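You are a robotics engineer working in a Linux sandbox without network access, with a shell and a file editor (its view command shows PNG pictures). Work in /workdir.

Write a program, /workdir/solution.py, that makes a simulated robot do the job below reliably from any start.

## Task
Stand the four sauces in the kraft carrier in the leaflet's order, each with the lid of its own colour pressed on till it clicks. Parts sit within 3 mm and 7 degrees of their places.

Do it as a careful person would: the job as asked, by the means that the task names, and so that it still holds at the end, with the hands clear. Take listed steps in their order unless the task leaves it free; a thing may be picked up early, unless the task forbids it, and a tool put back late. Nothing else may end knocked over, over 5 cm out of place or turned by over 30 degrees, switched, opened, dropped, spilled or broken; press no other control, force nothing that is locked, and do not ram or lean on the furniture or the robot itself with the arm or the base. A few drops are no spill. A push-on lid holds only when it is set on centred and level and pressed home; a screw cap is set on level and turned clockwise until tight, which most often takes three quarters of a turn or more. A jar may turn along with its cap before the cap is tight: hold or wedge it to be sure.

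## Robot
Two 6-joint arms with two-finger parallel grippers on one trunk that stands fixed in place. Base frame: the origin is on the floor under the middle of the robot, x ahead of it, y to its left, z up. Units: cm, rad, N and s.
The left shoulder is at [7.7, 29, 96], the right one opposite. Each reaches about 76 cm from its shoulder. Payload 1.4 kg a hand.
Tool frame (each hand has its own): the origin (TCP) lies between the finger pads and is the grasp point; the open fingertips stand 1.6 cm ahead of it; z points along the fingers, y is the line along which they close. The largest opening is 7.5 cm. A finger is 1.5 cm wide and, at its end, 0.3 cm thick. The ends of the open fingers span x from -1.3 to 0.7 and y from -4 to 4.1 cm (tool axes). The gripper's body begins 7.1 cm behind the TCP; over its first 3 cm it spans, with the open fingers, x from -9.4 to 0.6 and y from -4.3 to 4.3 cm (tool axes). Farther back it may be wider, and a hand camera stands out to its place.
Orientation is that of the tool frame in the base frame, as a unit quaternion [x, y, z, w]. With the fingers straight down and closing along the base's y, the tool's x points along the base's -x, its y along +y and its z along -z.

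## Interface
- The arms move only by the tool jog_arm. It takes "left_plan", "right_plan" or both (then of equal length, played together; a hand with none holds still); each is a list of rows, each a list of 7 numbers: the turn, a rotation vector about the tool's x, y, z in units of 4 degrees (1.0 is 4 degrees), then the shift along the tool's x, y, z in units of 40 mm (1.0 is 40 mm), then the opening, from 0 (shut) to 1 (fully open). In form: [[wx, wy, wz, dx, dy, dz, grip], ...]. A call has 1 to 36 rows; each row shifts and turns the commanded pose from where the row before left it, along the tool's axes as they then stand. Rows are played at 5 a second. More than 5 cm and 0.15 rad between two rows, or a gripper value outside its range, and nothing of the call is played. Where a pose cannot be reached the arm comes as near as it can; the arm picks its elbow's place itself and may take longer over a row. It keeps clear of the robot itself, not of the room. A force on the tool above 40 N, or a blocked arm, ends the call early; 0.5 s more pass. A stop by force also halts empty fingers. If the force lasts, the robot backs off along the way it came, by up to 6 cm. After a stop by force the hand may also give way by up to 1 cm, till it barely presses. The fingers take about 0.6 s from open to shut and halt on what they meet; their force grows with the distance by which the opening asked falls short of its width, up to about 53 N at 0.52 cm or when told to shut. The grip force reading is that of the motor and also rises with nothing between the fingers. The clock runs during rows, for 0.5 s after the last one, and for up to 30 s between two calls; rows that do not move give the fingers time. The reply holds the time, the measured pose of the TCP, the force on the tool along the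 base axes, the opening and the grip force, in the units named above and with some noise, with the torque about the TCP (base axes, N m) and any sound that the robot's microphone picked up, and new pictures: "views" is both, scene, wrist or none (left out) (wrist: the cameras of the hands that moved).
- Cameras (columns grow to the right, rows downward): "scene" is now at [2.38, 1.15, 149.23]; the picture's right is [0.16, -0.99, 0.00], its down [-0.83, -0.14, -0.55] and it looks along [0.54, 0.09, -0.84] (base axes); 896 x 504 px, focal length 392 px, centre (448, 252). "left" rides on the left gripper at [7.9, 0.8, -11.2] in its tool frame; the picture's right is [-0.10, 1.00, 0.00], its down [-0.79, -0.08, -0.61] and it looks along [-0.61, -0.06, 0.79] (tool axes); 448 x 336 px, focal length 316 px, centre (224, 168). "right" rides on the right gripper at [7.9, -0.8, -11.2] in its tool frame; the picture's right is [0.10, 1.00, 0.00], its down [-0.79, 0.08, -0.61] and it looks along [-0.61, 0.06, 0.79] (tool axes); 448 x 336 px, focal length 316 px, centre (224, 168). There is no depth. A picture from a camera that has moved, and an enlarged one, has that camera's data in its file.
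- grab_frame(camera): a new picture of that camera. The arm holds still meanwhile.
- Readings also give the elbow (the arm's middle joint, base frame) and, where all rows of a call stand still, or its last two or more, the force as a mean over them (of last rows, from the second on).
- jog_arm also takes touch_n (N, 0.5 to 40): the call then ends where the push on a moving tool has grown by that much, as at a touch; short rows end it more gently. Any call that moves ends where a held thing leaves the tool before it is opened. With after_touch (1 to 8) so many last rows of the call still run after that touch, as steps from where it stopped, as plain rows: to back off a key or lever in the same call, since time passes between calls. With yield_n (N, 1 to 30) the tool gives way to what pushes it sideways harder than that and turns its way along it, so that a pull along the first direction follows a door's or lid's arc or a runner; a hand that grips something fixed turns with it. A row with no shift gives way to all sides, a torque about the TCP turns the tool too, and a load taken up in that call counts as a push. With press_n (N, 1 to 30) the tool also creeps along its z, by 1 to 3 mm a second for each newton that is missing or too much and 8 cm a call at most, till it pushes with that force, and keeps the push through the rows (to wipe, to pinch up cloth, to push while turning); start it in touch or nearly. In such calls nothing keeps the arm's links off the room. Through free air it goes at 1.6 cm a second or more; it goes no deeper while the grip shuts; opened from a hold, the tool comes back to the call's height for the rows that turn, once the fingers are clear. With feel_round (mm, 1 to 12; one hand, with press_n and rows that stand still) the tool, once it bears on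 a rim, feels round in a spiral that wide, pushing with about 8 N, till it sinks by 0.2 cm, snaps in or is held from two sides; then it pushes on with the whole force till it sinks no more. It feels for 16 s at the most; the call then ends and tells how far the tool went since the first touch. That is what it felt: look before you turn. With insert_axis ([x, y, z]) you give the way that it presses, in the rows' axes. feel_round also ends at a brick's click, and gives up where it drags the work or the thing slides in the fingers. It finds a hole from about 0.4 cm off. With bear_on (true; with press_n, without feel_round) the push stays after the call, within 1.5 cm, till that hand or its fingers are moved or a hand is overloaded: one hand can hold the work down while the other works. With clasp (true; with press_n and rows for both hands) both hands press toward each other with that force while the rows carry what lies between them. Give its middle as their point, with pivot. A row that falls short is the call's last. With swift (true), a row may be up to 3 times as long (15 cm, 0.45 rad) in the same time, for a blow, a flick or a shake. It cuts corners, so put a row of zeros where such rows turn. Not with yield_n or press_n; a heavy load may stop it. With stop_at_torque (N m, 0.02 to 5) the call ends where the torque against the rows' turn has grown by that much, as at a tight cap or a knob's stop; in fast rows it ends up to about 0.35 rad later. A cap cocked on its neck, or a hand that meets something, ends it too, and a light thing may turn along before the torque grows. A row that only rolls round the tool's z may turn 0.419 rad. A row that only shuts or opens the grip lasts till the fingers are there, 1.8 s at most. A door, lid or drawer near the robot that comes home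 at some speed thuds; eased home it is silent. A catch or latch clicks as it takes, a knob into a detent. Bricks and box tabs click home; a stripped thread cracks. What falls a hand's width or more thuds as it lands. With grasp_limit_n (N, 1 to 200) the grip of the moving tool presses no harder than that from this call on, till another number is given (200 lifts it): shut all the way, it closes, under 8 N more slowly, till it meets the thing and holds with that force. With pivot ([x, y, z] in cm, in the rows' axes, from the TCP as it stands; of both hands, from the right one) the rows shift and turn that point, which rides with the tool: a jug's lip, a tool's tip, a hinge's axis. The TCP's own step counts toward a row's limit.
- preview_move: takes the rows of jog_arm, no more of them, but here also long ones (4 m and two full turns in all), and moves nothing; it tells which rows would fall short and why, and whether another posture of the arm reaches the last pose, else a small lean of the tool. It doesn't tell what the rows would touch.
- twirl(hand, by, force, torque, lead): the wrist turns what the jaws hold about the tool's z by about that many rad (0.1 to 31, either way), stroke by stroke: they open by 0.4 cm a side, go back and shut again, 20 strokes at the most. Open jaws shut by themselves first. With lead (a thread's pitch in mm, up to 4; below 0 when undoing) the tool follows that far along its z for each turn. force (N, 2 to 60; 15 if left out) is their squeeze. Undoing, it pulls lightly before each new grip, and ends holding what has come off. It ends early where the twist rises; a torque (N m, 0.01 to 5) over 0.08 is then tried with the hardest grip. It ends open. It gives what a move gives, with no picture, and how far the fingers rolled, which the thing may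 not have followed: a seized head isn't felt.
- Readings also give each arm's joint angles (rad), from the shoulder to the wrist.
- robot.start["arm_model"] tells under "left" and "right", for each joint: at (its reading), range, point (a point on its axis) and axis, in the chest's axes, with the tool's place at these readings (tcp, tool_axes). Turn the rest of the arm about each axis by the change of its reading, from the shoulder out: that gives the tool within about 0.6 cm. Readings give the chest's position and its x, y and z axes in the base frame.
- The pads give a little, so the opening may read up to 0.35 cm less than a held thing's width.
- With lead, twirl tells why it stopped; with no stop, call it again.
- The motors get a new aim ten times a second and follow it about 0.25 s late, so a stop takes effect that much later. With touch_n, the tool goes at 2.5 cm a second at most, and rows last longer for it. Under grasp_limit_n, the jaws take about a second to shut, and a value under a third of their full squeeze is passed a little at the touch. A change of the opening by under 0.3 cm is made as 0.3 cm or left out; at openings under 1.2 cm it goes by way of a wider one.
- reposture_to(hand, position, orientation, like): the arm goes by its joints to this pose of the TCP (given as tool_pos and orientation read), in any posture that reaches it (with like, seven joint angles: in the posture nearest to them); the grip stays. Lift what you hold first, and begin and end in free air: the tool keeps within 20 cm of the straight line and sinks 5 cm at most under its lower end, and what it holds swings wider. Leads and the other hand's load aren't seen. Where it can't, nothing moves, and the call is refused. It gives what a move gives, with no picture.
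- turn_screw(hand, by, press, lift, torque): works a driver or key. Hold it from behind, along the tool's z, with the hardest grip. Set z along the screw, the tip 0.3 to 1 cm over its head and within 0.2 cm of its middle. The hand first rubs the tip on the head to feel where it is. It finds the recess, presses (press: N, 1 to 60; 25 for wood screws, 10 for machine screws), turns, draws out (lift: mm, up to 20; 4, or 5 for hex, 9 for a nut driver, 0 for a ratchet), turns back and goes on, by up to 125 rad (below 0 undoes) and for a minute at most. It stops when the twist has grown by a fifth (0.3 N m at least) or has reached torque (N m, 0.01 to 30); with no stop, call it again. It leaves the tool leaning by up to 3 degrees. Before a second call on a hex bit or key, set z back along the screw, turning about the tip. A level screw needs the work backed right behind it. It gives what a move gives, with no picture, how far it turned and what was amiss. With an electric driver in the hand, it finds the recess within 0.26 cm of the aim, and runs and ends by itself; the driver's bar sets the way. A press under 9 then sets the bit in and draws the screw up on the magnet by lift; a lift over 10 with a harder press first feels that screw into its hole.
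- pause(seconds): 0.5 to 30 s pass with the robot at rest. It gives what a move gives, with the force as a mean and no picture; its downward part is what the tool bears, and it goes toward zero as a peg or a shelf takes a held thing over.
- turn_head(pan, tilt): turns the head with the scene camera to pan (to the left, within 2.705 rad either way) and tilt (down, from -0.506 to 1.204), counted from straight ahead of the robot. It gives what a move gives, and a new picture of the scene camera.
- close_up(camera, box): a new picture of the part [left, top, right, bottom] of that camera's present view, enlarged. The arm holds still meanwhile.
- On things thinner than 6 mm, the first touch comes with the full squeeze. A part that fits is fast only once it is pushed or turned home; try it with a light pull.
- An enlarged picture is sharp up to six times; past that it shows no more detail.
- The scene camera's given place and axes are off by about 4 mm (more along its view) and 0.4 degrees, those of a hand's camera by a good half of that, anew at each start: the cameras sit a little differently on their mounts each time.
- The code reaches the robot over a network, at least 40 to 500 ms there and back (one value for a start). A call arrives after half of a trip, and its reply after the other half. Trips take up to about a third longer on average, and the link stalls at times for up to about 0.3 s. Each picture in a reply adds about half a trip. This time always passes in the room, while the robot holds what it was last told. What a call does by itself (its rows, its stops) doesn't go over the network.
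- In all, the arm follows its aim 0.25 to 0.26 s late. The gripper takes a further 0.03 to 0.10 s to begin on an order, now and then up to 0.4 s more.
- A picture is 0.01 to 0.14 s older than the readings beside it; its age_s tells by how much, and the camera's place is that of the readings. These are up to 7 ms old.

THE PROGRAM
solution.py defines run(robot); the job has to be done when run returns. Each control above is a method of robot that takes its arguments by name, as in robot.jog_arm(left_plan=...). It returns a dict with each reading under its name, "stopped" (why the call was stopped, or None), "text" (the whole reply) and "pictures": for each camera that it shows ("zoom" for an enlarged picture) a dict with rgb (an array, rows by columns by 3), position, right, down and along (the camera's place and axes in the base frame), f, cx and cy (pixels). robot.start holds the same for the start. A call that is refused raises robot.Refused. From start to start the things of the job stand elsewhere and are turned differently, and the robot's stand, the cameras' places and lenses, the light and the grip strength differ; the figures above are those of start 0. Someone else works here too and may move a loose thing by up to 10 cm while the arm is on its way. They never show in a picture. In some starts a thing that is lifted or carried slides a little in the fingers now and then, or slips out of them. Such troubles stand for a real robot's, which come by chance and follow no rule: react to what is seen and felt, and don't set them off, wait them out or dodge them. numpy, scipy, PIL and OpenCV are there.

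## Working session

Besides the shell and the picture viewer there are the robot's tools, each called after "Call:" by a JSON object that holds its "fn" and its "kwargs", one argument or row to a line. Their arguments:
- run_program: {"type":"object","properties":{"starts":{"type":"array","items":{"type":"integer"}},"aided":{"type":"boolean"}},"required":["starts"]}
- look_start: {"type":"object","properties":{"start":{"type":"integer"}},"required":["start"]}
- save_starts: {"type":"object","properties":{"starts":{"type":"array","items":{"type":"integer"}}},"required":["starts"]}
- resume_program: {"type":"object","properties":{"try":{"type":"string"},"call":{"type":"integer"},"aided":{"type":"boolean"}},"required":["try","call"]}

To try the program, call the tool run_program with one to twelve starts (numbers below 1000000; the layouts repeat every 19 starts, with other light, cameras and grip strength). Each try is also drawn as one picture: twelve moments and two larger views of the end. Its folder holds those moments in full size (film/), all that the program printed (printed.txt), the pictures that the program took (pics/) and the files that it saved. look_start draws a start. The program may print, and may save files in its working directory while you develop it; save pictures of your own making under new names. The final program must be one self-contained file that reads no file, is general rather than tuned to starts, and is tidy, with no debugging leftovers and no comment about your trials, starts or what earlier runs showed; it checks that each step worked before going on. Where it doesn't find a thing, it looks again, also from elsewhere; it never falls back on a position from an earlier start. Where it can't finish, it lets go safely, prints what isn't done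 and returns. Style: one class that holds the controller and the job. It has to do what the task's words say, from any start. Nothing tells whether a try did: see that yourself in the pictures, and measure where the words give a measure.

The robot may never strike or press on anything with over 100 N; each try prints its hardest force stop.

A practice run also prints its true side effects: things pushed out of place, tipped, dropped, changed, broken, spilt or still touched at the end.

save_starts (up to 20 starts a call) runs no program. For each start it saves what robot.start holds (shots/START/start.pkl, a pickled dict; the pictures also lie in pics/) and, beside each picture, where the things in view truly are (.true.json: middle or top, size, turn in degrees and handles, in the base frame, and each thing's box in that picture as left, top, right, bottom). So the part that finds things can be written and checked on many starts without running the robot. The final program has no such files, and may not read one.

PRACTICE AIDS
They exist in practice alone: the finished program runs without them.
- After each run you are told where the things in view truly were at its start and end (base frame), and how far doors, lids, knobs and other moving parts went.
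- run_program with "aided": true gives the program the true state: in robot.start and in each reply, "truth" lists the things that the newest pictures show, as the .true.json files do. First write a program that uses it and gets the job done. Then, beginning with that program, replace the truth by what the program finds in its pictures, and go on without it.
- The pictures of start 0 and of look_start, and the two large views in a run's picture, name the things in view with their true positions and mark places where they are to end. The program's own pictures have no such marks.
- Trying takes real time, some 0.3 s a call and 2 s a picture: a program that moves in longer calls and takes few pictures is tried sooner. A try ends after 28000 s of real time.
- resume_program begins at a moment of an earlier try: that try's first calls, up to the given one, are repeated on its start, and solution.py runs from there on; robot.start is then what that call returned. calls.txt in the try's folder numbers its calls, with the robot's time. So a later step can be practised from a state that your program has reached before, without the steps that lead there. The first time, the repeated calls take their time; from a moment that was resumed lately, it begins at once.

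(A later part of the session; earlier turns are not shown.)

Call:
{"fn": "run_program", "kwargs": {
  "starts": [136,137,138,139,140,141,142,143,144,145,146,147]
}}

```text
start 136: the program ran to its end; ended at 420 s after 255 calls; force stops 0; side effects: none; picture: runs/028_start136/film.png
truly, at the start (base frame, cm): kraft cup carrier middle [40.1, -10.4, 77.0], turned 1.0 degrees; red chilli sauce portion middle [43.4, 8.5, 78.1], turned -80.0 degrees; yellow mustard sauce portion middle [35.5, 7.2, 78.1], turned -80.0 degrees; green herb sauce portion middle [41.1, 14.7, 78.1], turned 88.0 degrees; black soy sauce portion middle [34.1, 15.0, 78.1], turned -80.0 degrees; red sauce lid middle [50.4, -39.2, 76.9], turned -108.0 degrees; yellow sauce lid middle [40.3, -44.3, 76.9], turned -108.0 degrees; green sauce lid middle [47.9, -46.8, 76.9], turned -108.0 degrees; black sauce lid middle [42.8, -36.7, 76.9], turned -108.0 degrees; scalloped lunch box right front flap middle [27.2, -73.7, 89.9], turned to 82.6 degrees (shut 0.0, open 90.0); white cup tray middle [38.8, 11.8, 76.4], turned -80.0 degrees; scalloped lunch box front wall middle [36.3, -70.2, 91.3], turned to 71.9 degrees (shut 0.0, open 90.0); scalloped lunch box right wall middle [26.4, -77.9, 84.5], turned to 69.4 degrees (shut 0.0, open 90.0); scalloped lunch box middle [36.5, -75.3, 82.0], turned -178.0 degrees; scalloped lunch box left front flap middle [45.6, -72.9, 90.0], turned to 82.5 degrees (shut 0.0, open 90.0); grey lid tray middle [45.4, -41.8, 76.4], turned -108.0 degrees
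truly, at the end (base frame, cm): kraft cup carrier middle [39.9, -7.1, 77.0], turned 31.0 degrees; red chilli sauce portion middle [48.0, -2.4, 78.0], turned -95.0 degrees; yellow mustard sauce portion middle [42.7, -5.6, 78.0], turned -70.0 degrees; green herb sauce portion middle [37.3, -8.8, 78.0], turned 89.0 degrees; black soy sauce portion middle [31.9, -11.8, 78.0], turned 172.0 degrees; red sauce lid middle [48.0, -2.4, 79.4], turned -66.0 degrees; yellow sauce lid middle [42.7, -5.6, 79.4], turned -52.0 degrees; green sauce lid middle [37.3, -8.8, 79.4], turned -51.0 degrees; black sauce lid middle [31.9, -11.8, 79.4], turned -64.0 degrees; grey lid tray middle [45.1, -42.7, 76.4], turned -109.0 degrees; scalloped lunch box front wall middle [36.3, -70.2, 91.3], turned to 71.9 degrees (shut 0.0, open 90.0); scalloped lunch box right front flap middle [27.2, -73.7, 89.9], turned to 82.6 degrees (shut 0.0, open 90.0); scalloped lunch box middle [36.5, -75.3, 82.0], turned -178.0 degrees; white cup tray middle [38.8, 11.8, 76.4], turned -80.0 degrees
truly, parts that move: scalloped lunch box right front flap turns from 0 (shut) to 90 (open) degrees: 82.6 at the start, 82.6 to 82.6 on the way, 82.6 at the end; scalloped lunch box front wall turns from 0 (shut) to 90 (open) degrees: 71.9 at the start, 71.9 to 71.9 on the way, 71.9 at the end; scalloped lunch box right wall turns from 0 (shut) to 90 (open) degrees: 69.4 at the start, 69.4 to 69.4 on the way, 69.4 at the end; scalloped lunch box left front flap turns from 0 (shut) to 90 (open) degrees: 82.5 at the start, 82.5 to 82.5 on the way, 82.5 at the end; box blank right back flap turns from 0 (shut) to 90 (open) degrees: 0 at the start, 0 to 0 on the way, 0 at the end; sixth folded box blank right skirt turns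 from 0 (shut) to 90 (open) degrees: 0.2 at the start, 0.2 to 0.2 on the way, 0.2 at the end
All four sauces stand closed in order.

start 137: the program ran to its end; ended at 411 s after 247 calls; force stops 0; side effects: none; picture: runs/028_start137/film.png
truly, at the start (base frame, cm): kraft cup carrier middle [43.9, 4.8, 77.0], turned -151.0 degrees; red chilli sauce portion middle [37.1, 30.5, 78.1], turned -86.0 degrees; yellow mustard sauce portion middle [29.2, 30.0, 78.1], turned -86.0 degrees; green herb sauce portion middle [36.6, 38.5, 78.1], turned -86.0 degrees; black soy sauce portion middle [28.6, 38.0, 78.1], turned -86.0 degrees; red sauce lid middle [46.1, -17.7, 76.9], turned -87.0 degrees; yellow sauce lid middle [38.6, -26.2, 76.9], turned -87.0 degrees; green sauce lid middle [46.6, -25.7, 76.9], turned -87.0 degrees; black sauce lid middle [38.1, -18.2, 76.9], turned -87.0 degrees; scalloped lunch box front wall middle [31.3, -50.2, 91.3], turned to 71.9 degrees (shut 0.0, open 90.0); scalloped lunch box right front flap middle [22.2, -53.7, 89.9], turned to 82.6 degrees (shut 0.0, open 90.0); scalloped lunch box left front flap middle [40.7, -52.9, 90.0], turned to 82.5 degrees (shut 0.0, open 90.0); scalloped lunch box middle [31.5, -55.3, 82.0], turned -178.0 degrees; scalloped lunch box right wall middle [21.5, -57.9, 84.5], turned to 69.4 degrees (shut 0.0, open 90.0); scalloped lunch box left wall middle [41.8, -57.1, 84.5], turned to 69.0 degrees (shut 0.0, open 90.0); white cup tray middle [32.9, 34.2, 76.4], turned -86.0 degrees
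truly, at the end (base frame, cm): kraft cup carrier middle [39.8, -2.8, 77.0], turned -152.0 degrees; red chilli sauce portion middle [48.0, 1.5, 78.0], turned -153.0 degrees; green herb sauce portion middle [37.0, -4.3, 78.0], turned -107.0 degrees; black soy sauce portion middle [31.6, -7.3, 78.0], turned 122.0 degrees; red sauce lid middle [48.0, 1.5, 79.4], turned -65.0 degrees; yellow sauce lid middle [42.5, -1.4, 79.4], turned -55.0 degrees; green sauce lid middle [37.0, -4.3, 79.4], turned -51.0 degrees; black sauce lid middle [31.6, -7.3, 79.4], turned -63.0 degrees; scalloped lunch box front wall middle [31.3, -50.2, 91.3], turned to 71.9 degrees (shut 0.0, open 90.0); scalloped lunch box right front flap middle [22.2, -53.7, 89.9], turned to 82.6 degrees (shut 0.0, open 90.0); scalloped lunch box right wall middle [21.5, -57.9, 84.5], turned to 69.4 degrees (shut 0.0, open 90.0); scalloped lunch box middle [31.5, -55.3, 82.0], turned -178.0 degrees; white cup tray middle [32.9, 34.2, 76.4], turned -86.0 degrees; scalloped lunch box left wall middle [41.8, -57.1, 84.5], turned to 69.0 degrees (shut 0.0, open 90.0); scalloped lunch box back wall middle [31.9, -65.4, 77.0], turned to 57.3 degrees (shut 0.0, open 90.0); scalloped lunch box left back flap middle [41.2, -64.1, 79.4], turned to 77.5 degrees (shut 0.0, open 90.0)
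truly, parts that move: scalloped lunch box front wall turns from 0 (shut) to 90 (open) degrees: 71.9 at the start, 71.9 to 71.9 on the way, 71.9 at the end; scalloped lunch box right front flap turns from 0 (shut) to 90 (open) degrees: 82.6 at the start, 82.6 to 82.6 on the way, 82.6 at the end; scalloped lunch box left front flap turns from 0 (shut) to 90 (open) degrees: 82.5 at the start, 82.5 to 82.5 on the way, 82.5 at the end; scalloped lunch box right wall turns from 0 (shut) to 90 (open) degrees: 69.4 at the start, 69.4 to 69.4 on the way, 69.4 at the end; scalloped lunch box left wall turns from 0 (shut) to 90 (open) degrees: 69 at the start, 69 to 69 on the way, 69 at the end; scalloped lunch box back wall turns from 0 (shut) to 90 (open) degrees: 57.3 at the start, 57.3 to 57.3 on the way, 57.3 at the end; scalloped lunch box left back flap turns from 0 (shut) to 90 (open) degrees: 77.5 at the start, 77.5 to 77.5 on the way, 77.5 at the end
All four sauces stand closed in order.

start 138: the program ran to its end; ended at 450 s after 250 calls; force stops 0; side effects: none; picture: runs/028_start138/film.png
truly, at the start (base frame, cm): kraft cup carrier middle [55.9, -5.2, 77.0], turned -49.0 degrees; red chilli sauce portion middle [47.6, 15.8, 78.1], turned -131.0 degrees; yellow mustard sauce portion middle [37.7, 19.8, 78.1], turned -96.0 degrees; green herb sauce portion middle [46.5, 26.9, 78.1], turned -96.0 degrees; black soy sauce portion middle [38.5, 27.7, 78.1], turned -96.0 degrees; red sauce lid middle [53.4, -25.3, 76.9], turned -94.0 degrees; yellow sauce lid middle [44.8, -32.7, 76.9], turned -94.0 degrees; green sauce lid middle [52.8, -33.3, 76.9], turned -94.0 degrees; black sauce lid middle [45.4, -24.7, 76.9], turned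 -94.0 degrees; white cup tray middle [42.1, 23.3, 76.4], turned -96.0 degrees; grey lid tray middle [49.1, -29.0, 76.4], turned -94.0 degrees
truly, at the end (base frame, cm): kraft cup carrier middle [39.4, 0.4, 77.0], turned -69.0 degrees; yellow mustard sauce portion middle [38.4, 3.3, 78.0], turned -142.0 degrees; green herb sauce portion middle [40.6, -2.5, 78.0], turned -144.0 degrees; black soy sauce portion middle [42.8, -8.3, 78.0], turned -148.0 degrees; red sauce lid middle [36.0, 9.0, 79.4], turned -30.0 degrees; yellow sauce lid middle [38.4, 3.3, 79.4], turned 4.0 degrees; green sauce lid middle [40.6, -2.5, 79.4], turned -5.0 degrees; black sauce lid middle [42.8, -8.3, 79.4], turned -27.0 degrees; scalloped lunch box right front flap middle [32.2, -63.7, 89.9], turned to 82.6 degrees (shut 0.0, open 90.0); scalloped lunch box front wall middle [41.3, -60.2, 91.3], turned to 71.9 degrees (shut 0.0, open 90.0); scalloped lunch box right wall middle [31.5, -67.9, 84.5], turned to 69.4 degrees (shut 0.0, open 90.0); scalloped lunch box middle [41.5, -65.3, 82.0], turned -178.0 degrees; scalloped lunch box left front flap middle [50.6, -62.9, 90.0], turned to 82.5 degrees (shut 0.0, open 90.0); white cup tray middle [42.1, 23.3, 76.4], turned -96.0 degrees; grey lid tray middle [49.5, -28.4, 76.4], turned -96.0 degrees; scalloped lunch box left wall middle [51.8, -67.1, 84.5], turned to 69.0 degrees (shut 0.0, open 90.0)
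truly, parts that move: scalloped lunch box right front flap turns from 0 (shut) to 90 (open) degrees: 82.6 at the start, 82.6 to 82.6 on the way, 82.6 at the end; scalloped lunch box front wall turns from 0 (shut) to 90 (open) degrees: 71.9 at the start, 71.9 to 71.9 on the way, 71.9 at the end; scalloped lunch box right wall turns from 0 (shut) to 90 (open) degrees: 69.4 at the start, 69.4 to 69.4 on the way, 69.4 at the end; scalloped lunch box left front flap turns from 0 (shut) to 90 (open) degrees: 82.5 at the start, 82.5 to 82.5 on the way, 82.5 at the end; scalloped lunch box left wall turns from 0 (shut) to 90 (open) degrees: 69 at the start, 69 to 69 on the way, 69 at the end; box blank right back flap turns from 0 (shut) to 90 (open) degrees: 0 at the start, 0 to 0 on the way, 0 at the end
All four sauces stand closed in order.

start 139: the program ran to its end; ended at 431 s after 274 calls; force stops 0; side effects: none; picture: runs/028_start139/film.png
truly, at the start (base frame, cm): kraft cup carrier middle [46.6, -6.6, 77.0], turned 161.0 degrees; red chilli sauce portion middle [48.8, 14.0, 78.1], turned -90.0 degrees; yellow mustard sauce portion middle [40.8, 14.0, 78.1], turned -90.0 degrees; green herb sauce portion middle [51.3, 23.9, 78.1], turned 102.0 degrees; black soy sauce portion middle [40.8, 22.0, 78.1], turned -90.0 degrees; red sauce lid middle [55.3, -31.9, 76.9], turned -99.0 degrees; yellow sauce lid middle [46.2, -38.6, 76.9], turned -99.0 degrees; green sauce lid middle [54.1, -39.8, 76.9], turned -99.0 degrees; black sauce lid middle [47.4, -30.7, 76.9], turned -99.0 degrees; scalloped lunch box right front flap middle [32.2, -68.7, 89.9], turned to 82.6 degrees (shut 0.0, open 90.0); scalloped lunch box front wall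 middle [41.3, -65.2, 91.3], turned to 71.9 degrees (shut 0.0, open 90.0); scalloped lunch box right wall middle [31.5, -72.9, 84.5], turned to 69.4 degrees (shut 0.0, open 90.0); scalloped lunch box left front flap middle [50.6, -67.9, 90.0], turned to 82.5 degrees (shut 0.0, open 90.0); grey lid tray middle [50.7, -35.3, 76.4], turned -99.0 degrees; white cup tray middle [44.8, 18.0, 76.4], turned -90.0 degrees; scalloped lunch box left wall middle [51.8, -72.1, 84.5], turned to 69.0 degrees (shut 0.0, open 90.0)
truly, at the end (base frame, cm): kraft cup carrier middle [41.7, -7.0, 77.0], turned -140.0 degrees; red chilli sauce portion middle [48.8, -1.0, 78.0], turned -151.0 degrees; green herb sauce portion middle [39.4, -9.0, 78.0], turned 104.0 degrees; black soy sauce portion middle [34.6, -13.1, 78.0], turned 166.0 degrees; red sauce lid middle [48.8, -1.0, 79.4], turned -62.0 degrees; yellow sauce lid middle [44.0, -5.0, 79.4], turned -51.0 degrees; green sauce lid middle [39.4, -9.0, 79.4], turned -53.0 degrees; black sauce lid middle [34.6, -13.1, 79.4], turned -68.0 degrees; scalloped lunch box right front flap middle [32.2, -68.7, 89.9], turned to 82.6 degrees (shut 0.0, open 90.0); scalloped lunch box front wall middle [41.3, -65.2, 91.3], turned to 71.9 degrees (shut 0.0, open 90.0); scalloped lunch box right wall middle [31.5, -72.9, 84.5], turned to 69.4 degrees (shut 0.0, open 90.0); grey lid tray middle [51.3, -33.8, 76.4], turned -99.0 degrees; white cup tray middle [44.8, 18.0, 76.4], turned -90.0 degrees; scalloped lunch box left wall middle [51.8, -72.1, 84.5], turned to 69.0 degrees (shut 0.0, open 90.0)
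truly, parts that move: scalloped lunch box right front flap turns from 0 (shut) to 90 (open) degrees: 82.6 at the start, 82.6 to 82.6 on the way, 82.6 at the end; scalloped lunch box front wall turns from 0 (shut) to 90 (open) degrees: 71.9 at the start, 71.9 to 71.9 on the way, 71.9 at the end; scalloped lunch box right wall turns from 0 (shut) to 90 (open) degrees: 69.4 at the start, 69.4 to 69.4 on the way, 69.4 at the end; scalloped lunch box left front flap turns from 0 (shut) to 90 (open) degrees: 82.5 at the start, 82.5 to 82.5 on the way, 82.5 at the end; scalloped lunch box left wall turns from 0 (shut) to 90 (open) degrees: 69 at the start, 69 to 69 on the way, 69 at the end; box blank right back flap turns from 0 (shut) to 90 (open) degrees: 0 at the start, 0 to 0 on the way, 0 at the end; order box back wall turns from 0 (shut) to 90 (open) degrees: 90.7 at the start, 90.7 to 90.7 on the way, 90.7 at the end
Trouble: the carrier has been moved
All four sauces stand closed in order.

start 140: the program ran to its end; ended at 432 s after 260 calls; force stops 0; side effects: none; picture: runs/028_start140/film.png
truly, at the start (base frame, cm): kraft cup carrier middle [55.3, -2.3, 77.0], turned -16.0 degrees; red chilli sauce portion middle [47.2, 19.2, 78.1], turned -105.0 degrees; yellow mustard sauce portion middle [40.8, 19.0, 78.1], turned -90.0 degrees; green herb sauce portion middle [51.5, 28.9, 78.1], turned 83.0 degrees; black soy sauce portion middle [40.8, 27.0, 78.1], turned -90.0 degrees; red sauce lid middle [53.9, -28.2, 76.9], turned -95.0 degrees; yellow sauce lid middle [45.2, -35.5, 76.9], turned -95.0 degrees; green sauce lid middle [53.2, -36.1, 76.9], turned -95.0 degrees; black sauce lid middle [45.9, -27.5, 76.9], turned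 -95.0 degrees; scalloped lunch box right front flap middle [32.2, -63.7, 89.9], turned to 82.6 degrees (shut 0.0, open 90.0); scalloped lunch box front wall middle [41.3, -60.2, 91.3], turned to 71.9 degrees (shut 0.0, open 90.0); scalloped lunch box right wall middle [31.5, -67.9, 84.5], turned to 69.4 degrees (shut 0.0, open 90.0); scalloped lunch box left front flap middle [50.6, -62.9, 90.0], turned to 82.5 degrees (shut 0.0, open 90.0); white cup tray middle [44.8, 23.0, 76.4], turned -90.0 degrees; scalloped lunch box left wall middle [51.8, -67.1, 84.5], turned to 69.0 degrees (shut 0.0, open 90.0); grey lid tray middle [49.5, -31.8, 76.4], turned -95.0 degrees
truly, at the end (base frame, cm): kraft cup carrier middle [40.8, -7.1, 77.0], turned 44.0 degrees; red chilli sauce portion middle [47.5, -0.7, 78.0], turned -170.0 degrees; yellow mustard sauce portion middle [43.0, -5.0, 78.0], turned -87.0 degrees; green herb sauce portion middle [38.5, -9.3, 78.0], turned -15.0 degrees; black soy sauce portion middle [34.0, -13.5, 78.0], turned 171.0 degrees; red sauce lid middle [47.5, -0.7, 79.4], turned -68.0 degrees; yellow sauce lid middle [43.0, -5.0, 79.4], turned -52.0 degrees; green sauce lid middle [38.5, -9.3, 79.4], turned -51.0 degrees; black sauce lid middle [34.0, -13.5, 79.4], turned -70.0 degrees; scalloped lunch box right front flap middle [32.2, -63.7, 89.9], turned to 82.6 degrees (shut 0.0, open 90.0); scalloped lunch box front wall middle [41.3, -60.2, 91.3], turned to 71.9 degrees (shut 0.0, open 90.0); scalloped lunch box right wall middle [31.5, -67.9, 84.5], turned to 69.4 degrees (shut 0.0, open 90.0); scalloped lunch box left front flap middle [50.6, -62.9, 90.0], turned to 82.5 degrees (shut 0.0, open 90.0); white cup tray middle [44.8,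 23.0, 76.4], turned -90.0 degrees; grey lid tray middle [50.0, -30.0, 76.4], turned -94.0 degrees; scalloped lunch box left wall middle [51.8, -67.1, 84.5], turned to 69.0 degrees (shut 0.0, open 90.0)
truly, parts that move: scalloped lunch box right front flap turns from 0 (shut) to 90 (open) degrees: 82.6 at the start, 82.6 to 82.6 on the way, 82.6 at the end; scalloped lunch box front wall turns from 0 (shut) to 90 (open) degrees: 71.9 at the start, 71.9 to 71.9 on the way, 71.9 at the end; scalloped lunch box right wall turns from 0 (shut) to 90 (open) degrees: 69.4 at the start, 69.4 to 69.4 on the way, 69.4 at the end; scalloped lunch box left front flap turns from 0 (shut) to 90 (open) degrees: 82.5 at the start, 82.5 to 82.5 on the way, 82.5 at the end; scalloped lunch box left wall turns from 0 (shut) to 90 (open) degrees: 69 at the start, 69 to 69 on the way, 69 at the end; box blank right back flap turns from 0 (shut) to 90 (open) degrees: 0 at the start, 0 to 0 on the way, 0 at the end
All four sauces stand closed in order.

start 141: the program ran to its end; ended at 456 s after 250 calls; force stops 0; side effects: none; picture: runs/028_start141/film.png
truly, at the start (base frame, cm): kraft cup carrier middle [41.8, 1.2, 77.0], turned -167.0 degrees; red chilli sauce portion middle [40.5, 22.7, 78.1], turned 17.0 degrees; yellow mustard sauce portion middle [30.4, 21.7, 78.1], turned -94.0 degrees; green herb sauce portion middle [38.8, 29.2, 78.1], turned -94.0 degrees; black soy sauce portion middle [30.9, 29.7, 78.1], turned -94.0 degrees; red sauce lid middle [45.0, -23.2, 76.9], turned -100.0 degrees; yellow sauce lid middle [35.8, -29.7, 76.9], turned -100.0 degrees; green sauce lid middle [43.6, -31.1, 76.9], turned -100.0 degrees; black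 sauce lid middle [37.2, -21.8, 76.9], turned -100.0 degrees; grey lid tray middle [40.4, -26.4, 76.4], turned -100.0 degrees; white cup tray middle [34.6, 25.5, 76.4], turned -94.0 degrees; scalloped lunch box front wall middle [31.3, -55.2, 91.3], turned to 71.9 degrees (shut 0.0, open 90.0)
truly, at the end (base frame, cm): kraft cup carrier middle [40.4, -3.4, 77.0], turned -152.0 degrees; red chilli sauce portion middle [48.7, 0.9, 78.0], turned 22.0 degrees; yellow mustard sauce portion middle [43.2, -2.0, 78.0], turned -101.0 degrees; green herb sauce portion middle [37.8, -4.8, 78.0], turned -96.0 degrees; black soy sauce portion middle [32.3, -7.8, 78.0], turned -106.0 degrees; red sauce lid middle [48.7, 0.9, 79.4], turned -70.0 degrees; yellow sauce lid middle [43.2, -2.0, 79.4], turned -61.0 degrees; green sauce lid middle [37.8, -4.8, 79.4], turned -59.0 degrees; black sauce lid middle [32.3, -7.8, 79.4], turned -72.0 degrees; scalloped lunch box front wall middle [31.3, -55.2, 91.3], turned to 71.9 degrees (shut 0.0, open 90.0); scalloped lunch box right front flap middle [22.2, -58.7, 89.9], turned to 82.6 degrees (shut 0.0, open 90.0); scalloped lunch box right wall middle [21.5, -62.9, 84.5], turned to 69.4 degrees (shut 0.0, open 90.0); scalloped lunch box left wall middle [41.8, -62.1, 84.5], turned to 69.0 degrees (shut 0.0, open 90.0); white cup tray middle [34.6, 25.5, 76.4], turned -94.0 degrees; grey lid tray middle [40.4, -26.4, 76.4], turned -100.0 degrees; scalloped lunch box back wall middle [31.9, -70.4, 77.0], turned to 57.3 degrees (shut 0.0, open 90.0)
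truly, parts that move: scalloped lunch box front wall turns from 0 (shut) to 90 (open) degrees: 71.9 at the start, 71.9 to 71.9 on the way, 71.9 at the end; scalloped lunch box right skirt turns from 0 (shut) to 90 (open) degrees: 72.9 at the start, 72.9 to 72.9 on the way, 72.9 at the end; scalloped lunch box right front flap turns from 0 (shut) to 90 (open) degrees: 82.6 at the start, 82.6 to 82.6 on the way, 82.6 at the end; scalloped lunch box right wall turns from 0 (shut) to 90 (open) degrees: 69.4 at the start, 69.4 to 69.4 on the way, 69.4 at the end; scalloped lunch box back wall turns from 0 (shut) to 90 (open) degrees: 57.3 at the start, 57.3 to 57.3 on the way, 57.3 at the end; box blank right back flap turns from 0 (shut) to 90 (open) degrees: 0 at the start, 0 to 0 on the way, 0 at the end; scalloped lunch box left wall turns from 0 (shut) to 90 (open) degrees: 69 at the start, 69 to 69 on the way, 69 at the end
All four sauces stand closed in order.

start 142: the program ran to its end; ended at 409 s after 246 calls; force stops 0; side effects: none; picture: runs/028_start142/film.png
truly, at the start (base frame, cm): kraft cup carrier middle [35.9, -9.0, 77.0], turned -17.0 degrees; red chilli sauce portion middle [37.3, 13.1, 78.1], turned -99.0 degrees; yellow mustard sauce portion middle [29.4, 14.4, 78.1], turned -99.0 degrees; green herb sauce portion middle [38.6, 21.0, 78.1], turned -99.0 degrees; black soy sauce portion middle [30.7, 22.3, 78.1], turned -99.0 degrees; red sauce lid middle [44.0, -32.6, 76.9], turned -93.0 degrees; yellow sauce lid middle [35.7, -40.2, 76.9], turned -93.0 degrees; green sauce lid middle [43.7, -40.6, 76.9], turned -93.0 degrees; black sauce lid middle [36.0, -32.2, 76.9], turned -93.0 degrees; white cup tray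 middle [34.0, 17.7, 76.4], turned -99.0 degrees; grey lid tray middle [39.9, -36.4, 76.4], turned -93.0 degrees
truly, at the end (base frame, cm): kraft cup carrier middle [39.5, -6.3, 77.0], turned 28.0 degrees; red chilli sauce portion middle [47.7, -2.1, 78.0], turned -165.0 degrees; yellow mustard sauce portion middle [42.4, -4.9, 78.0], turned -30.0 degrees; green herb sauce portion middle [36.7, -7.8, 78.0], turned -101.0 degrees; black soy sauce portion middle [31.3, -10.7, 78.0], turned 145.0 degrees; red sauce lid middle [47.7, -2.1, 79.4], turned -59.0 degrees; yellow sauce lid middle [42.4, -4.9, 79.4], turned -43.0 degrees; green sauce lid middle [36.7, -7.8, 79.4], turned -43.0 degrees; black sauce lid middle [31.3, -10.7, 79.4], turned -54.0 degrees; scalloped lunch box front wall middle [31.3, -65.2, 91.3], turned to 71.9 degrees (shut 0.0, open 90.0); grey lid tray middle [39.8, -37.4, 76.4], turned -94.0 degrees; white cup tray middle [34.0, 17.7, 76.4], turned -99.0 degrees; rubber stamp middle [55.5, -59.5, 79.9], turned -82.0 degrees
truly, parts that move: scalloped lunch box front wall turns from 0 (shut) to 90 (open) degrees: 71.9 at the start, 71.9 to 71.9 on the way, 71.9 at the end; box blank right back flap turns from 0 (shut) to 90 (open) degrees: 0 at the start, 0 to 0 on the way, 0 at the end; scalloped lunch box left back flap turns from 0 (shut) to 90 (open) degrees: 77.5 at the start, 77.5 to 77.5 on the way, 77.5 at the end; order box back wall turns from 0 (shut) to 90 (open) degrees: 90.7 at the start, 90.7 to 90.7 on the way, 90.7 at the end; fourth folded box blank left back flap turns from 0 (shut) to 90 (open) degrees: 0.5 at the start, 0.5 to 0.5 on the way, 0.5 at the end
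All four sauces stand closed in order.

start 143: the program ran to its end; ended at 460 s after 258 calls; force stops 0; side effects: none; picture: runs/028_start143/film.png
truly, at the start (base frame, cm): kraft cup carrier middle [52.9, -7.7, 77.0], turned -1.0 degrees; red chilli sauce portion middle [49.5, 7.4, 78.1], turned 8.0 degrees; yellow mustard sauce portion middle [40.3, 10.3, 78.1], turned -93.0 degrees; green herb sauce portion middle [48.8, 17.8, 78.1], turned -93.0 degrees; black soy sauce portion middle [40.8, 18.3, 78.1], turned -93.0 degrees; red sauce lid middle [53.4, -36.2, 76.9], turned -95.0 degrees; yellow sauce lid middle [44.8, -43.5, 76.9], turned -95.0 degrees; green sauce lid middle [52.8, -44.1, 76.9], turned -95.0 degrees; black sauce lid middle [45.4, -35.5, 76.9], turned -95.0 degrees; white cup tray middle [44.6, 14.1, 76.4], turned -93.0 degrees; grey lid tray middle [49.1, -39.8, 76.4], turned -95.0 degrees
truly, at the end (base frame, cm): kraft cup carrier middle [40.4, -4.9, 77.0], turned 33.0 degrees; red chilli sauce portion middle [48.3, 0.1, 78.0], turned -56.0 degrees; yellow mustard sauce portion middle [43.1, -3.2, 78.0], turned -27.0 degrees; green herb sauce portion middle [37.9, -6.7, 78.0], turned -94.0 degrees; black soy sauce portion middle [32.6, -9.9, 78.0], turned 157.0 degrees; red sauce lid middle [48.3, 0.1, 79.4], turned -42.0 degrees; yellow sauce lid middle [43.1, -3.2, 79.4], turned -36.0 degrees; green sauce lid middle [37.9, -6.7, 79.4], turned -39.0 degrees; black sauce lid middle [32.6, -9.9, 79.4], turned -45.0 degrees; scalloped lunch box right front flap middle [32.2, -73.7, 89.9], turned to 82.6 degrees (shut 0.0, open 90.0); scalloped lunch box front wall middle [41.3, -70.2, 91.3], turned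 to 71.9 degrees (shut 0.0, open 90.0); grey lid tray middle [49.3, -39.5, 76.4], turned -95.0 degrees; scalloped lunch box right wall middle [31.5, -77.9, 84.5], turned to 69.4 degrees (shut 0.0, open 90.0); white cup tray middle [44.6, 14.1, 76.4], turned -93.0 degrees
truly, parts that move: scalloped lunch box right wall turns from 0 (shut) to 90 (open) degrees: 69.4 at the start, 69.4 to 69.4 on the way, 69.4 at the end; scalloped lunch box right front flap turns from 0 (shut) to 90 (open) degrees: 82.6 at the start, 82.6 to 82.6 on the way, 82.6 at the end; scalloped lunch box front wall turns from 0 (shut) to 90 (open) degrees: 71.9 at the start, 71.9 to 71.9 on the way, 71.9 at the end; scalloped lunch box left front flap turns from 0 (shut) to 90 (open) degrees: 82.5 at the start, 82.5 to 82.5 on the way, 82.5 at the end; box blank right back flap turns from 0 (shut) to 90 (open) degrees: 0 at the start, 0 to 0 on the way, 0 at the end; scalloped lunch box left wall turns from 0 (shut) to 90 (open) degrees: 69 at the start, 69 to 69 on the way, 69 at the end; sixth folded box blank right back flap turns from 0 (shut) to 90 (open) degrees: -0.3 at the start, -0.3 to -0.3 on the way, -0.3 at the end
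All four sauces stand closed in order.

start 144: the program ran to its end; ended at 479 s after 253 calls; force stops 0; side effects: none; picture: runs/028_start144/film.png
truly, at the start (base frame, cm): kraft cup carrier middle [42.5, -0.1, 77.0], turned -9.0 degrees; red chilli sauce portion middle [43.9, 14.1, 78.1], turned -85.0 degrees; yellow mustard sauce portion middle [36.0, 13.5, 78.1], turned -85.0 degrees; green herb sauce portion middle [45.4, 22.9, 78.1], turned 33.0 degrees; black soy sauce portion middle [35.3, 21.4, 78.1], turned -85.0 degrees; red sauce lid middle [50.5, -32.2, 76.9], turned -90.0 degrees; yellow sauce lid middle [42.4, -40.1, 76.9], turned -90.0 degrees; green sauce lid middle [50.4, -40.2, 76.9], turned -90.0 degrees; black sauce lid middle [42.5, -32.1, 76.9], turned -90.0 degrees; grey lid tray middle [46.4, -36.2, 76.4], turned -90.0 degrees; white cup tray middle [39.6, 17.8, 76.4], turned -85.0 degrees; sixth folded box blank right back flap middle [50.4, 71.1, 77.2], turned to -0.3 degrees (shut 0.0, open 90.0); fourth folded box blank left back flap middle [53.2, 70.3, 76.9], turned to 0.5 degrees (shut 0.0, open 90.0); seventh folded box blank right back flap middle [50.6, 73.3, 77.6], turned to -0.1 degrees (shut 0.0, open 90.0); sixth folded box blank right skirt middle [50.3, 75.3, 77.6], turned to 0.2 degrees (shut 0.0, open 90.0)
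truly, at the end (base frame, cm): kraft cup carrier middle [43.2, 0.0, 77.0], turned -8.0 degrees; green herb sauce portion middle [46.3, -0.5, 78.0], turned 38.0 degrees; black soy sauce portion middle [52.4, -1.3, 78.0], turned -100.0 degrees; red sauce lid middle [33.9, 1.4, 79.4], turned -50.0 degrees; yellow sauce lid middle [40.0, 0.4, 79.4], turned -47.0 degrees; green sauce lid middle [46.3, -0.5, 79.4], turned -56.0 degrees; black sauce lid middle [52.4, -1.3, 79.4], turned -57.0 degrees; scalloped lunch box front wall middle [36.3, -65.2, 91.3], turned to 71.9 degrees (shut 0.0, open 90.0); scalloped lunch box right front flap middle [27.2, -68.7, 89.9], turned to 82.6 degrees (shut 0.0, open 90.0); grey lid tray middle [46.9, -35.2, 76.4], turned -91.0 degrees; scalloped lunch box right wall middle [26.5, -72.9, 84.5], turned to 69.4 degrees (shut 0.0, open 90.0); white cup tray middle [39.6, 17.8, 76.4], turned -85.0 degrees; rubber stamp middle [60.5, -59.5, 79.9], turned -82.0 degrees
truly, parts that move: sixth folded box blank right back flap turns from 0 (shut) to 90 (open) degrees: -0.3 at the start, -0.3 to -0.3 on the way, -0.3 at the end; fourth folded box blank left back flap turns from 0 (shut) to 90 (open) degrees: 0.5 at the start, 0.5 to 0.5 on the way, 0.5 at the end; seventh folded box blank right back flap turns from 0 (shut) to 90 (open) degrees: -0.1 at the start, -0.1 to -0.1 on the way, -0.1 at the end; sixth folded box blank right skirt turns from 0 (shut) to 90 (open) degrees: 0.2 at the start, 0.2 to 0.2 on the way, 0.2 at the end; scalloped lunch box front wall turns from 0 (shut) to 90 (open) degrees: 71.9 at the start, 71.9 to 71.9 on the way, 71.9 at the end; scalloped lunch box right front flap turns from 0 (shut) to 90 (open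) degrees: 82.6 at the start, 82.6 to 82.6 on the way, 82.6 at the end; scalloped lunch box right wall turns from 0 (shut) to 90 (open) degrees: 69.4 at the start, 69.4 to 69.4 on the way, 69.4 at the end; box blank right back flap turns from 0 (shut) to 90 (open) degrees: 0 at the start, 0 to 0 on the way, 0 at the end
All four sauces stand closed in order.

start 145: the program ran to its end; ended at 490 s after 263 calls; force stops 0; side effects: none; picture: runs/028_start145/film.png
truly, at the start (base frame, cm): kraft cup carrier middle [49.6, -3.9, 77.0], turned 142.0 degrees; red chilli sauce portion middle [42.8, 17.7, 78.1], turned -85.0 degrees; yellow mustard sauce portion middle [35.8, 20.2, 78.1], turned -91.0 degrees; green herb sauce portion middle [44.0, 28.0, 78.1], turned -91.0 degrees; black soy sauce portion middle [36.0, 28.2, 78.1], turned -91.0 degrees; red sauce lid middle [49.4, -27.9, 76.9], turned -88.0 degrees; yellow sauce lid middle [41.7, -36.2, 76.9], turned -88.0 degrees; green sauce lid middle [49.7, -35.9, 76.9], turned -88.0 degrees; black sauce lid middle [41.4, -28.2, 76.9], turned -88.0 degrees; white cup tray middle [39.9, 24.1, 76.4], turned -91.0 degrees; grey lid tray middle [45.5, -32.1, 76.4], turned -88.0 degrees
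truly, at the end (base frame, cm): kraft cup carrier middle [39.2, 2.3, 77.0], turned 141.0 degrees; yellow mustard sauce portion middle [36.9, 4.4, 78.0], turned -140.0 degrees; green herb sauce portion middle [41.7, 0.3, 78.0], turned -156.0 degrees; black soy sauce portion middle [46.5, -3.5, 78.0], turned -153.0 degrees; red sauce lid middle [31.9, 8.2, 79.4], turned 11.0 degrees; yellow sauce lid middle [36.9, 4.4, 79.4], turned -74.0 degrees; green sauce lid middle [41.7, 0.3, 79.4], turned -83.0 degrees; black sauce lid middle [46.5, -3.5, 79.4], turned -87.0 degrees; scalloped lunch box front wall middle [36.3, -60.2, 91.3], turned to 71.9 degrees (shut 0.0, open 90.0); scalloped lunch box right front flap middle [27.2, -63.7, 89.9], turned to 82.6 degrees (shut 0.0, open 90.0); scalloped lunch box right wall middle [26.5, -67.9, 84.5], turned to 69.4 degrees (shut 0.0, open 90.0); scalloped lunch box middle [36.5, -65.3, 82.0], turned -178.0 degrees; grey lid tray middle [45.5, -32.5, 76.4], turned -89.0 degrees; white cup tray middle [39.9, 24.1, 76.4], turned -91.0 degrees; scalloped lunch box left wall middle [46.8, -67.1, 84.5], turned to 69.0 degrees (shut 0.0, open 90.0); rubber stamp middle [60.5, -54.5, 79.9], turned -82.0 degrees
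truly, parts that move: scalloped lunch box front wall turns from 0 (shut) to 90 (open) degrees: 71.9 at the start, 71.9 to 71.9 on the way, 71.9 at the end; scalloped lunch box right front flap turns from 0 (shut) to 90 (open) degrees: 82.6 at the start, 82.6 to 82.6 on the way, 82.6 at the end; scalloped lunch box right wall turns from 0 (shut) to 90 (open) degrees: 69.4 at the start, 69.4 to 69.4 on the way, 69.4 at the end; scalloped lunch box left wall turns from 0 (shut) to 90 (open) degrees: 69 at the start, 69 to 69 on the way, 69 at the end; scalloped lunch box back wall turns from 0 (shut) to 90 (open) degrees: 57.3 at the start, 57.3 to 57.3 on the way, 57.3 at the end; box blank right back flap turns from 0 (shut) to 90 (open) degrees: 0 at the start, 0 to 0 on the way, 0 at the end
Trouble: the black cup is not where it was
All four sauces stand closed in order.

start 146: the program ran to its end; ended at 417 s after 270 calls; force stops 0; side effects: none; picture: runs/028_start146/film.png
truly, at the start (base frame, cm): kraft cup carrier middle [55.7, -0.8, 77.0], turned 148.0 degrees; red chilli sauce portion middle [54.5, 18.1, 78.1], turned 25.0 degrees; yellow mustard sauce portion middle [43.9, 17.5, 78.1], turned -80.0 degrees; green herb sauce portion middle [50.5, 26.7, 78.1], turned -80.0 degrees; black soy sauce portion middle [42.6, 25.3, 78.1], turned -80.0 degrees; red sauce lid middle [58.5, -27.5, 76.9], turned -81.0 degrees; yellow sauce lid middle [51.8, -36.6, 76.9], turned -81.0 degrees; green sauce lid middle [59.7, -35.4, 76.9], turned -81.0 degrees; black sauce lid middle [50.6, -28.7, 76.9], turned -81.0 degrees; scalloped lunch box right front flap middle [37.2, -63.7, 89.9], turned to 82.6 degrees (shut 0.0, open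 90.0); scalloped lunch box front wall middle [46.3, -60.2, 91.3], turned to 71.9 degrees (shut 0.0, open 90.0); scalloped lunch box right wall middle [36.5, -67.9, 84.5], turned to 69.4 degrees (shut 0.0, open 90.0); scalloped lunch box left front flap middle [55.6, -63.0, 90.0], turned to 82.5 degrees (shut 0.0, open 90.0); white cup tray middle [47.2, 22.1, 76.4], turned -80.0 degrees; scalloped lunch box left wall middle [56.8, -67.1, 84.5], turned to 69.0 degrees (shut 0.0, open 90.0); grey lid tray middle [55.1, -32.0, 76.4], turned -81.0 degrees
truly, at the end (base frame, cm): kraft cup carrier middle [34.9, -3.0, 77.0], turned 89.0 degrees; green herb sauce portion middle [34.8, -6.1, 78.0], turned -138.0 degrees; black soy sauce portion middle [34.7, -12.3, 78.0], turned -137.0 degrees; red sauce lid middle [35.1, 6.3, 79.4], turned -32.0 degrees; yellow sauce lid middle [34.9, 0.1, 79.4], turned -14.0 degrees; green sauce lid middle [34.8, -6.1, 79.4], turned -22.0 degrees; black sauce lid middle [34.7, -12.3, 79.4], turned -18.0 degrees; scalloped lunch box right front flap middle [37.2, -63.7, 89.9], turned to 82.6 degrees (shut 0.0, open 90.0); scalloped lunch box front wall middle [46.3, -60.2, 91.3], turned to 71.9 degrees (shut 0.0, open 90.0); scalloped lunch box right wall middle [36.5, -67.9, 84.5], turned to 69.4 degrees (shut 0.0, open 90.0); white cup tray middle [47.2, 22.1, 76.4], turned -80.0 degrees; scalloped lunch box left front flap middle [55.6, -63.0, 90.0], turned to 82.5 degrees (shut 0.0, open 90.0); grey lid tray middle [55.5, -33.2, 76.4], turned -84.0 degrees; scalloped lunch box left wall middle [56.8, -67.1, 84.5], turned to 69.0 degrees (shut 0.0, open 90.0)
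truly, parts that move: scalloped lunch box right front flap turns from 0 (shut) to 90 (open) degrees: 82.6 at the start, 82.6 to 82.6 on the way, 82.6 at the end; scalloped lunch box front wall turns from 0 (shut) to 90 (open) degrees: 71.9 at the start, 71.9 to 71.9 on the way, 71.9 at the end; scalloped lunch box right wall turns from 0 (shut) to 90 (open) degrees: 69.4 at the start, 69.4 to 69.4 on the way, 69.4 at the end; scalloped lunch box left front flap turns from 0 (shut) to 90 (open) degrees: 82.5 at the start, 82.5 to 82.5 on the way, 82.5 at the end; scalloped lunch box left wall turns from 0 (shut) to 90 (open) degrees: 69 at the start, 69 to 69 on the way, 69 at the end; box blank right back flap turns from 0 (shut) to 90 (open) degrees: 0 at the start, 0 to 0 on the way, 0 at the end; scalloped lunch box right back flap turns from 0 (shut) to 90 (open) degrees: 77.7 at the start, 77.7 to 77.7 on the way, 77.7 at the end; order box back wall turns from 0 (shut) to 90 (open) degrees: 90.7 at the start, 90.7 to 90.7 on the way, 90.7 at the end
Trouble: the yellow cup is not where it was
All four sauces stand closed in order.

start 147: the program ran to its end; ended at 395 s after 248 calls; force stops 0; side effects: none; picture: runs/028_start147/film.png
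truly, at the start (base frame, cm): kraft cup carrier middle [42.1, 2.8, 77.0], turned 23.0 degrees; red chilli sauce portion middle [42.8, 22.1, 78.1], turned 173.0 degrees; yellow mustard sauce portion middle [34.6, 20.8, 78.1], turned -96.0 degrees; green herb sauce portion middle [43.3, 28.0, 78.1], turned -96.0 degrees; black soy sauce portion middle [35.4, 28.8, 78.1], turned -96.0 degrees; red sauce lid middle [48.7, -25.3, 76.9], turned -92.0 degrees; yellow sauce lid middle [40.4, -33.0, 76.9], turned -92.0 degrees; green sauce lid middle [48.4, -33.3, 76.9], turned -92.0 degrees; black sauce lid middle [40.7, -25.0, 76.9], turned -92.0 degrees; white cup tray middle [39.0, 24.4, 76.4], turned -96.0 degrees; grey lid tray middle [44.5, -29.2, 76.4], turned -92.0 degrees; fourth folded box blank left back flap middle [53.2, 75.3, 76.9], turned to 0.5 degrees (shut 0.0, open 90.0)
truly, at the end (base frame, cm): kraft cup carrier middle [40.1, -3.0, 77.0], turned 21.0 degrees; red chilli sauce portion middle [48.7, 0.3, 78.0], turned -175.0 degrees; yellow mustard sauce portion middle [42.9, -2.0, 78.0], turned -104.0 degrees; green herb sauce portion middle [37.2, -4.2, 78.0], turned -92.0 degrees; black soy sauce portion middle [31.5, -6.3, 78.0], turned -102.0 degrees; red sauce lid middle [48.7, 0.3, 79.4], turned -56.0 degrees; yellow sauce lid middle [42.9, -2.0, 79.4], turned -44.0 degrees; green sauce lid middle [37.2, -4.2, 79.4], turned -42.0 degrees; black sauce lid middle [31.5, -6.3, 79.4], turned -54.0 degrees; scalloped lunch box front wall middle [36.3, -60.2, 91.3], turned to 71.9 degrees (shut 0.0, open 90.0); scalloped lunch box right front flap middle [27.2, -63.7, 89.9], turned to 82.6 degrees (shut 0.0, open 90.0); scalloped lunch box right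 wall middle [26.5, -67.9, 84.5], turned to 69.4 degrees (shut 0.0, open 90.0); scalloped lunch box left front flap middle [45.6, -62.9, 90.0], turned to 82.5 degrees (shut 0.0, open 90.0); white cup tray middle [39.0, 24.4, 76.4], turned -96.0 degrees; grey lid tray middle [44.7, -28.7, 76.4], turned -93.0 degrees; rubber stamp middle [60.5, -54.5, 79.9], turned -82.0 degrees
truly, parts that move: fourth folded box blank left back flap turns from 0 (shut) to 90 (open) degrees: 0.5 at the start, 0.5 to 0.5 on the way, 0.5 at the end; scalloped lunch box front wall turns from 0 (shut) to 90 (open) degrees: 71.9 at the start, 71.9 to 71.9 on the way, 71.9 at the end; scalloped lunch box right front flap turns from 0 (shut) to 90 (open) degrees: 82.6 at the start, 82.6 to 82.6 on the way, 82.6 at the end; scalloped lunch box right wall turns from 0 (shut) to 90 (open) degrees: 69.4 at the start, 69.4 to 69.4 on the way, 69.4 at the end; scalloped lunch box left wall turns from 0 (shut) to 90 (open) degrees: 69 at the start, 69 to 69 on the way, 69 at the end; scalloped lunch box back wall turns from 0 (shut) to 90 (open) degrees: 57.3 at the start, 57.3 to 57.3 on the way, 57.3 at the end; box blank right back flap turns from 0 (shut) to 90 (open) degrees: 0 at the start, 0 to 0 on the way, 0 at the end; scalloped lunch box left front flap turns from 0 (shut) to 90 (open) degrees: 82.5 at the start, 82.5 to 82.5 on the way, 82.5 at the end
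All four sauces stand closed in order.
```

```bash
cd /workdir; cmp solution.py dev/final_v028.py && echo same; cat > /tmp/m.py <<'E'
import numpy as np
ends={
136:(39.9,-7.1,31,48.0,-2.4,42.7,-5.6,37.3,-8.8,31.9,-11.8),
137:(39.8,-2.8,-152,48.0,1.5,42.5,-1.4,37.0,-4.3,31.6,-7.3),
138:(39.4,0.4,-69,36.0,9.0,38.4,3.3,40.6,-2.5,42.8,-8.3),
139:(41.7,-7.0,-140,48.8,-1.0,44.0,-5.0,39.4,-9.0,34.6,-13.1),
140:(40.8,-7.1,44,47.5,-0.7,43.0,-5.0,38.5,-9.3,34.0,-13.5),
141:(40.4,-3.4,-152,48.7,0.9,43.2,-2.0,37.8,-4.8,32.3,-7.8),
142:(39.5,-6.3,28,47.7,-2.1,42.4,-4.9,36.7,-7.8,31.3,-10.7),
143:(40.4,-4.9,33,48.3,0.1,43.1,-3.2,37.9,-6.7,32.6,-9.9),
144:(43.2,0.0,-8,33.9,1.4,40.0,0.4,46.3,-0.5,52.4,-1.3),
145:(39.2,2.3,141,31.9,8.2,36.9,4.4,41.7,0.3,46.5,-3.5),
146:(34.9,-3.0,89,35.1,6.3,34.9,0.1,34.8,-6.1,34.7,-12.3),
147:(40.1,-3.0,21,48.7,0.3,42.9,-2.0,37.2,-4.2,31.5,-6.3)}
for s,e in ends.items():
    c=np.array(e[:2]); a=np.radians(e[2]); u=np.array([np.cos(a),np.sin(a)]); L=np.array(e[3:]).reshape(4,2)
    if (L[3]-L[0])@u<0: u=-u
    print(s,np.round(10*np.linalg.norm(L-c-np.outer([-9.3,-3.1,3.1,9.3],u),axis=1),1),'mm; red left of black:',L[0,1]>L[3,1])
E
python3 /tmp/m.py; ls runs/028_start146 runs/028_start146/film
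```

```text
same
136 [1.6 1.7 1.2 0.9] mm; red left of black: True
137 [0.7 0.7 0.8 1.3] mm; red left of black: True
138 [1.1 1.1 0.9 0.7] mm; red left of black: True
139 [0.3 0.8 0.8 1.2] mm; red left of black: True
140 [0.6 0.6 0.8 1.3] mm; red left of black: True
141 [1.1 0.8 1.5 1.2] mm; red left of black: True
142 [1.7 1.7 0.8 0.4] mm; red left of black: True
143 [1.2 1.  1.5 0.7] mm; red left of black: True
144 [1.4 1.3 0.7 0.1] mm; red left of black: True
145 [0.9 1.8 1.  0.9] mm; red left of black: True
146 [0.4 0.5 0.5 0.4] mm; red left of black: True
147 [0.9 1.5 0.9 0.9] mm; red left of black: True
runs/028_start146:
calls.txt
film
film.png
pics
printed.txt
solution.py

runs/028_start146/film:
00_0s.png
01_27s.png
02_49s.png
03_74s.png
04_98s.png
05_122s.png
06_152s.png
07_191s.png
08_235s.png
09_290s.png
10_361s.png
11_417s.png
```

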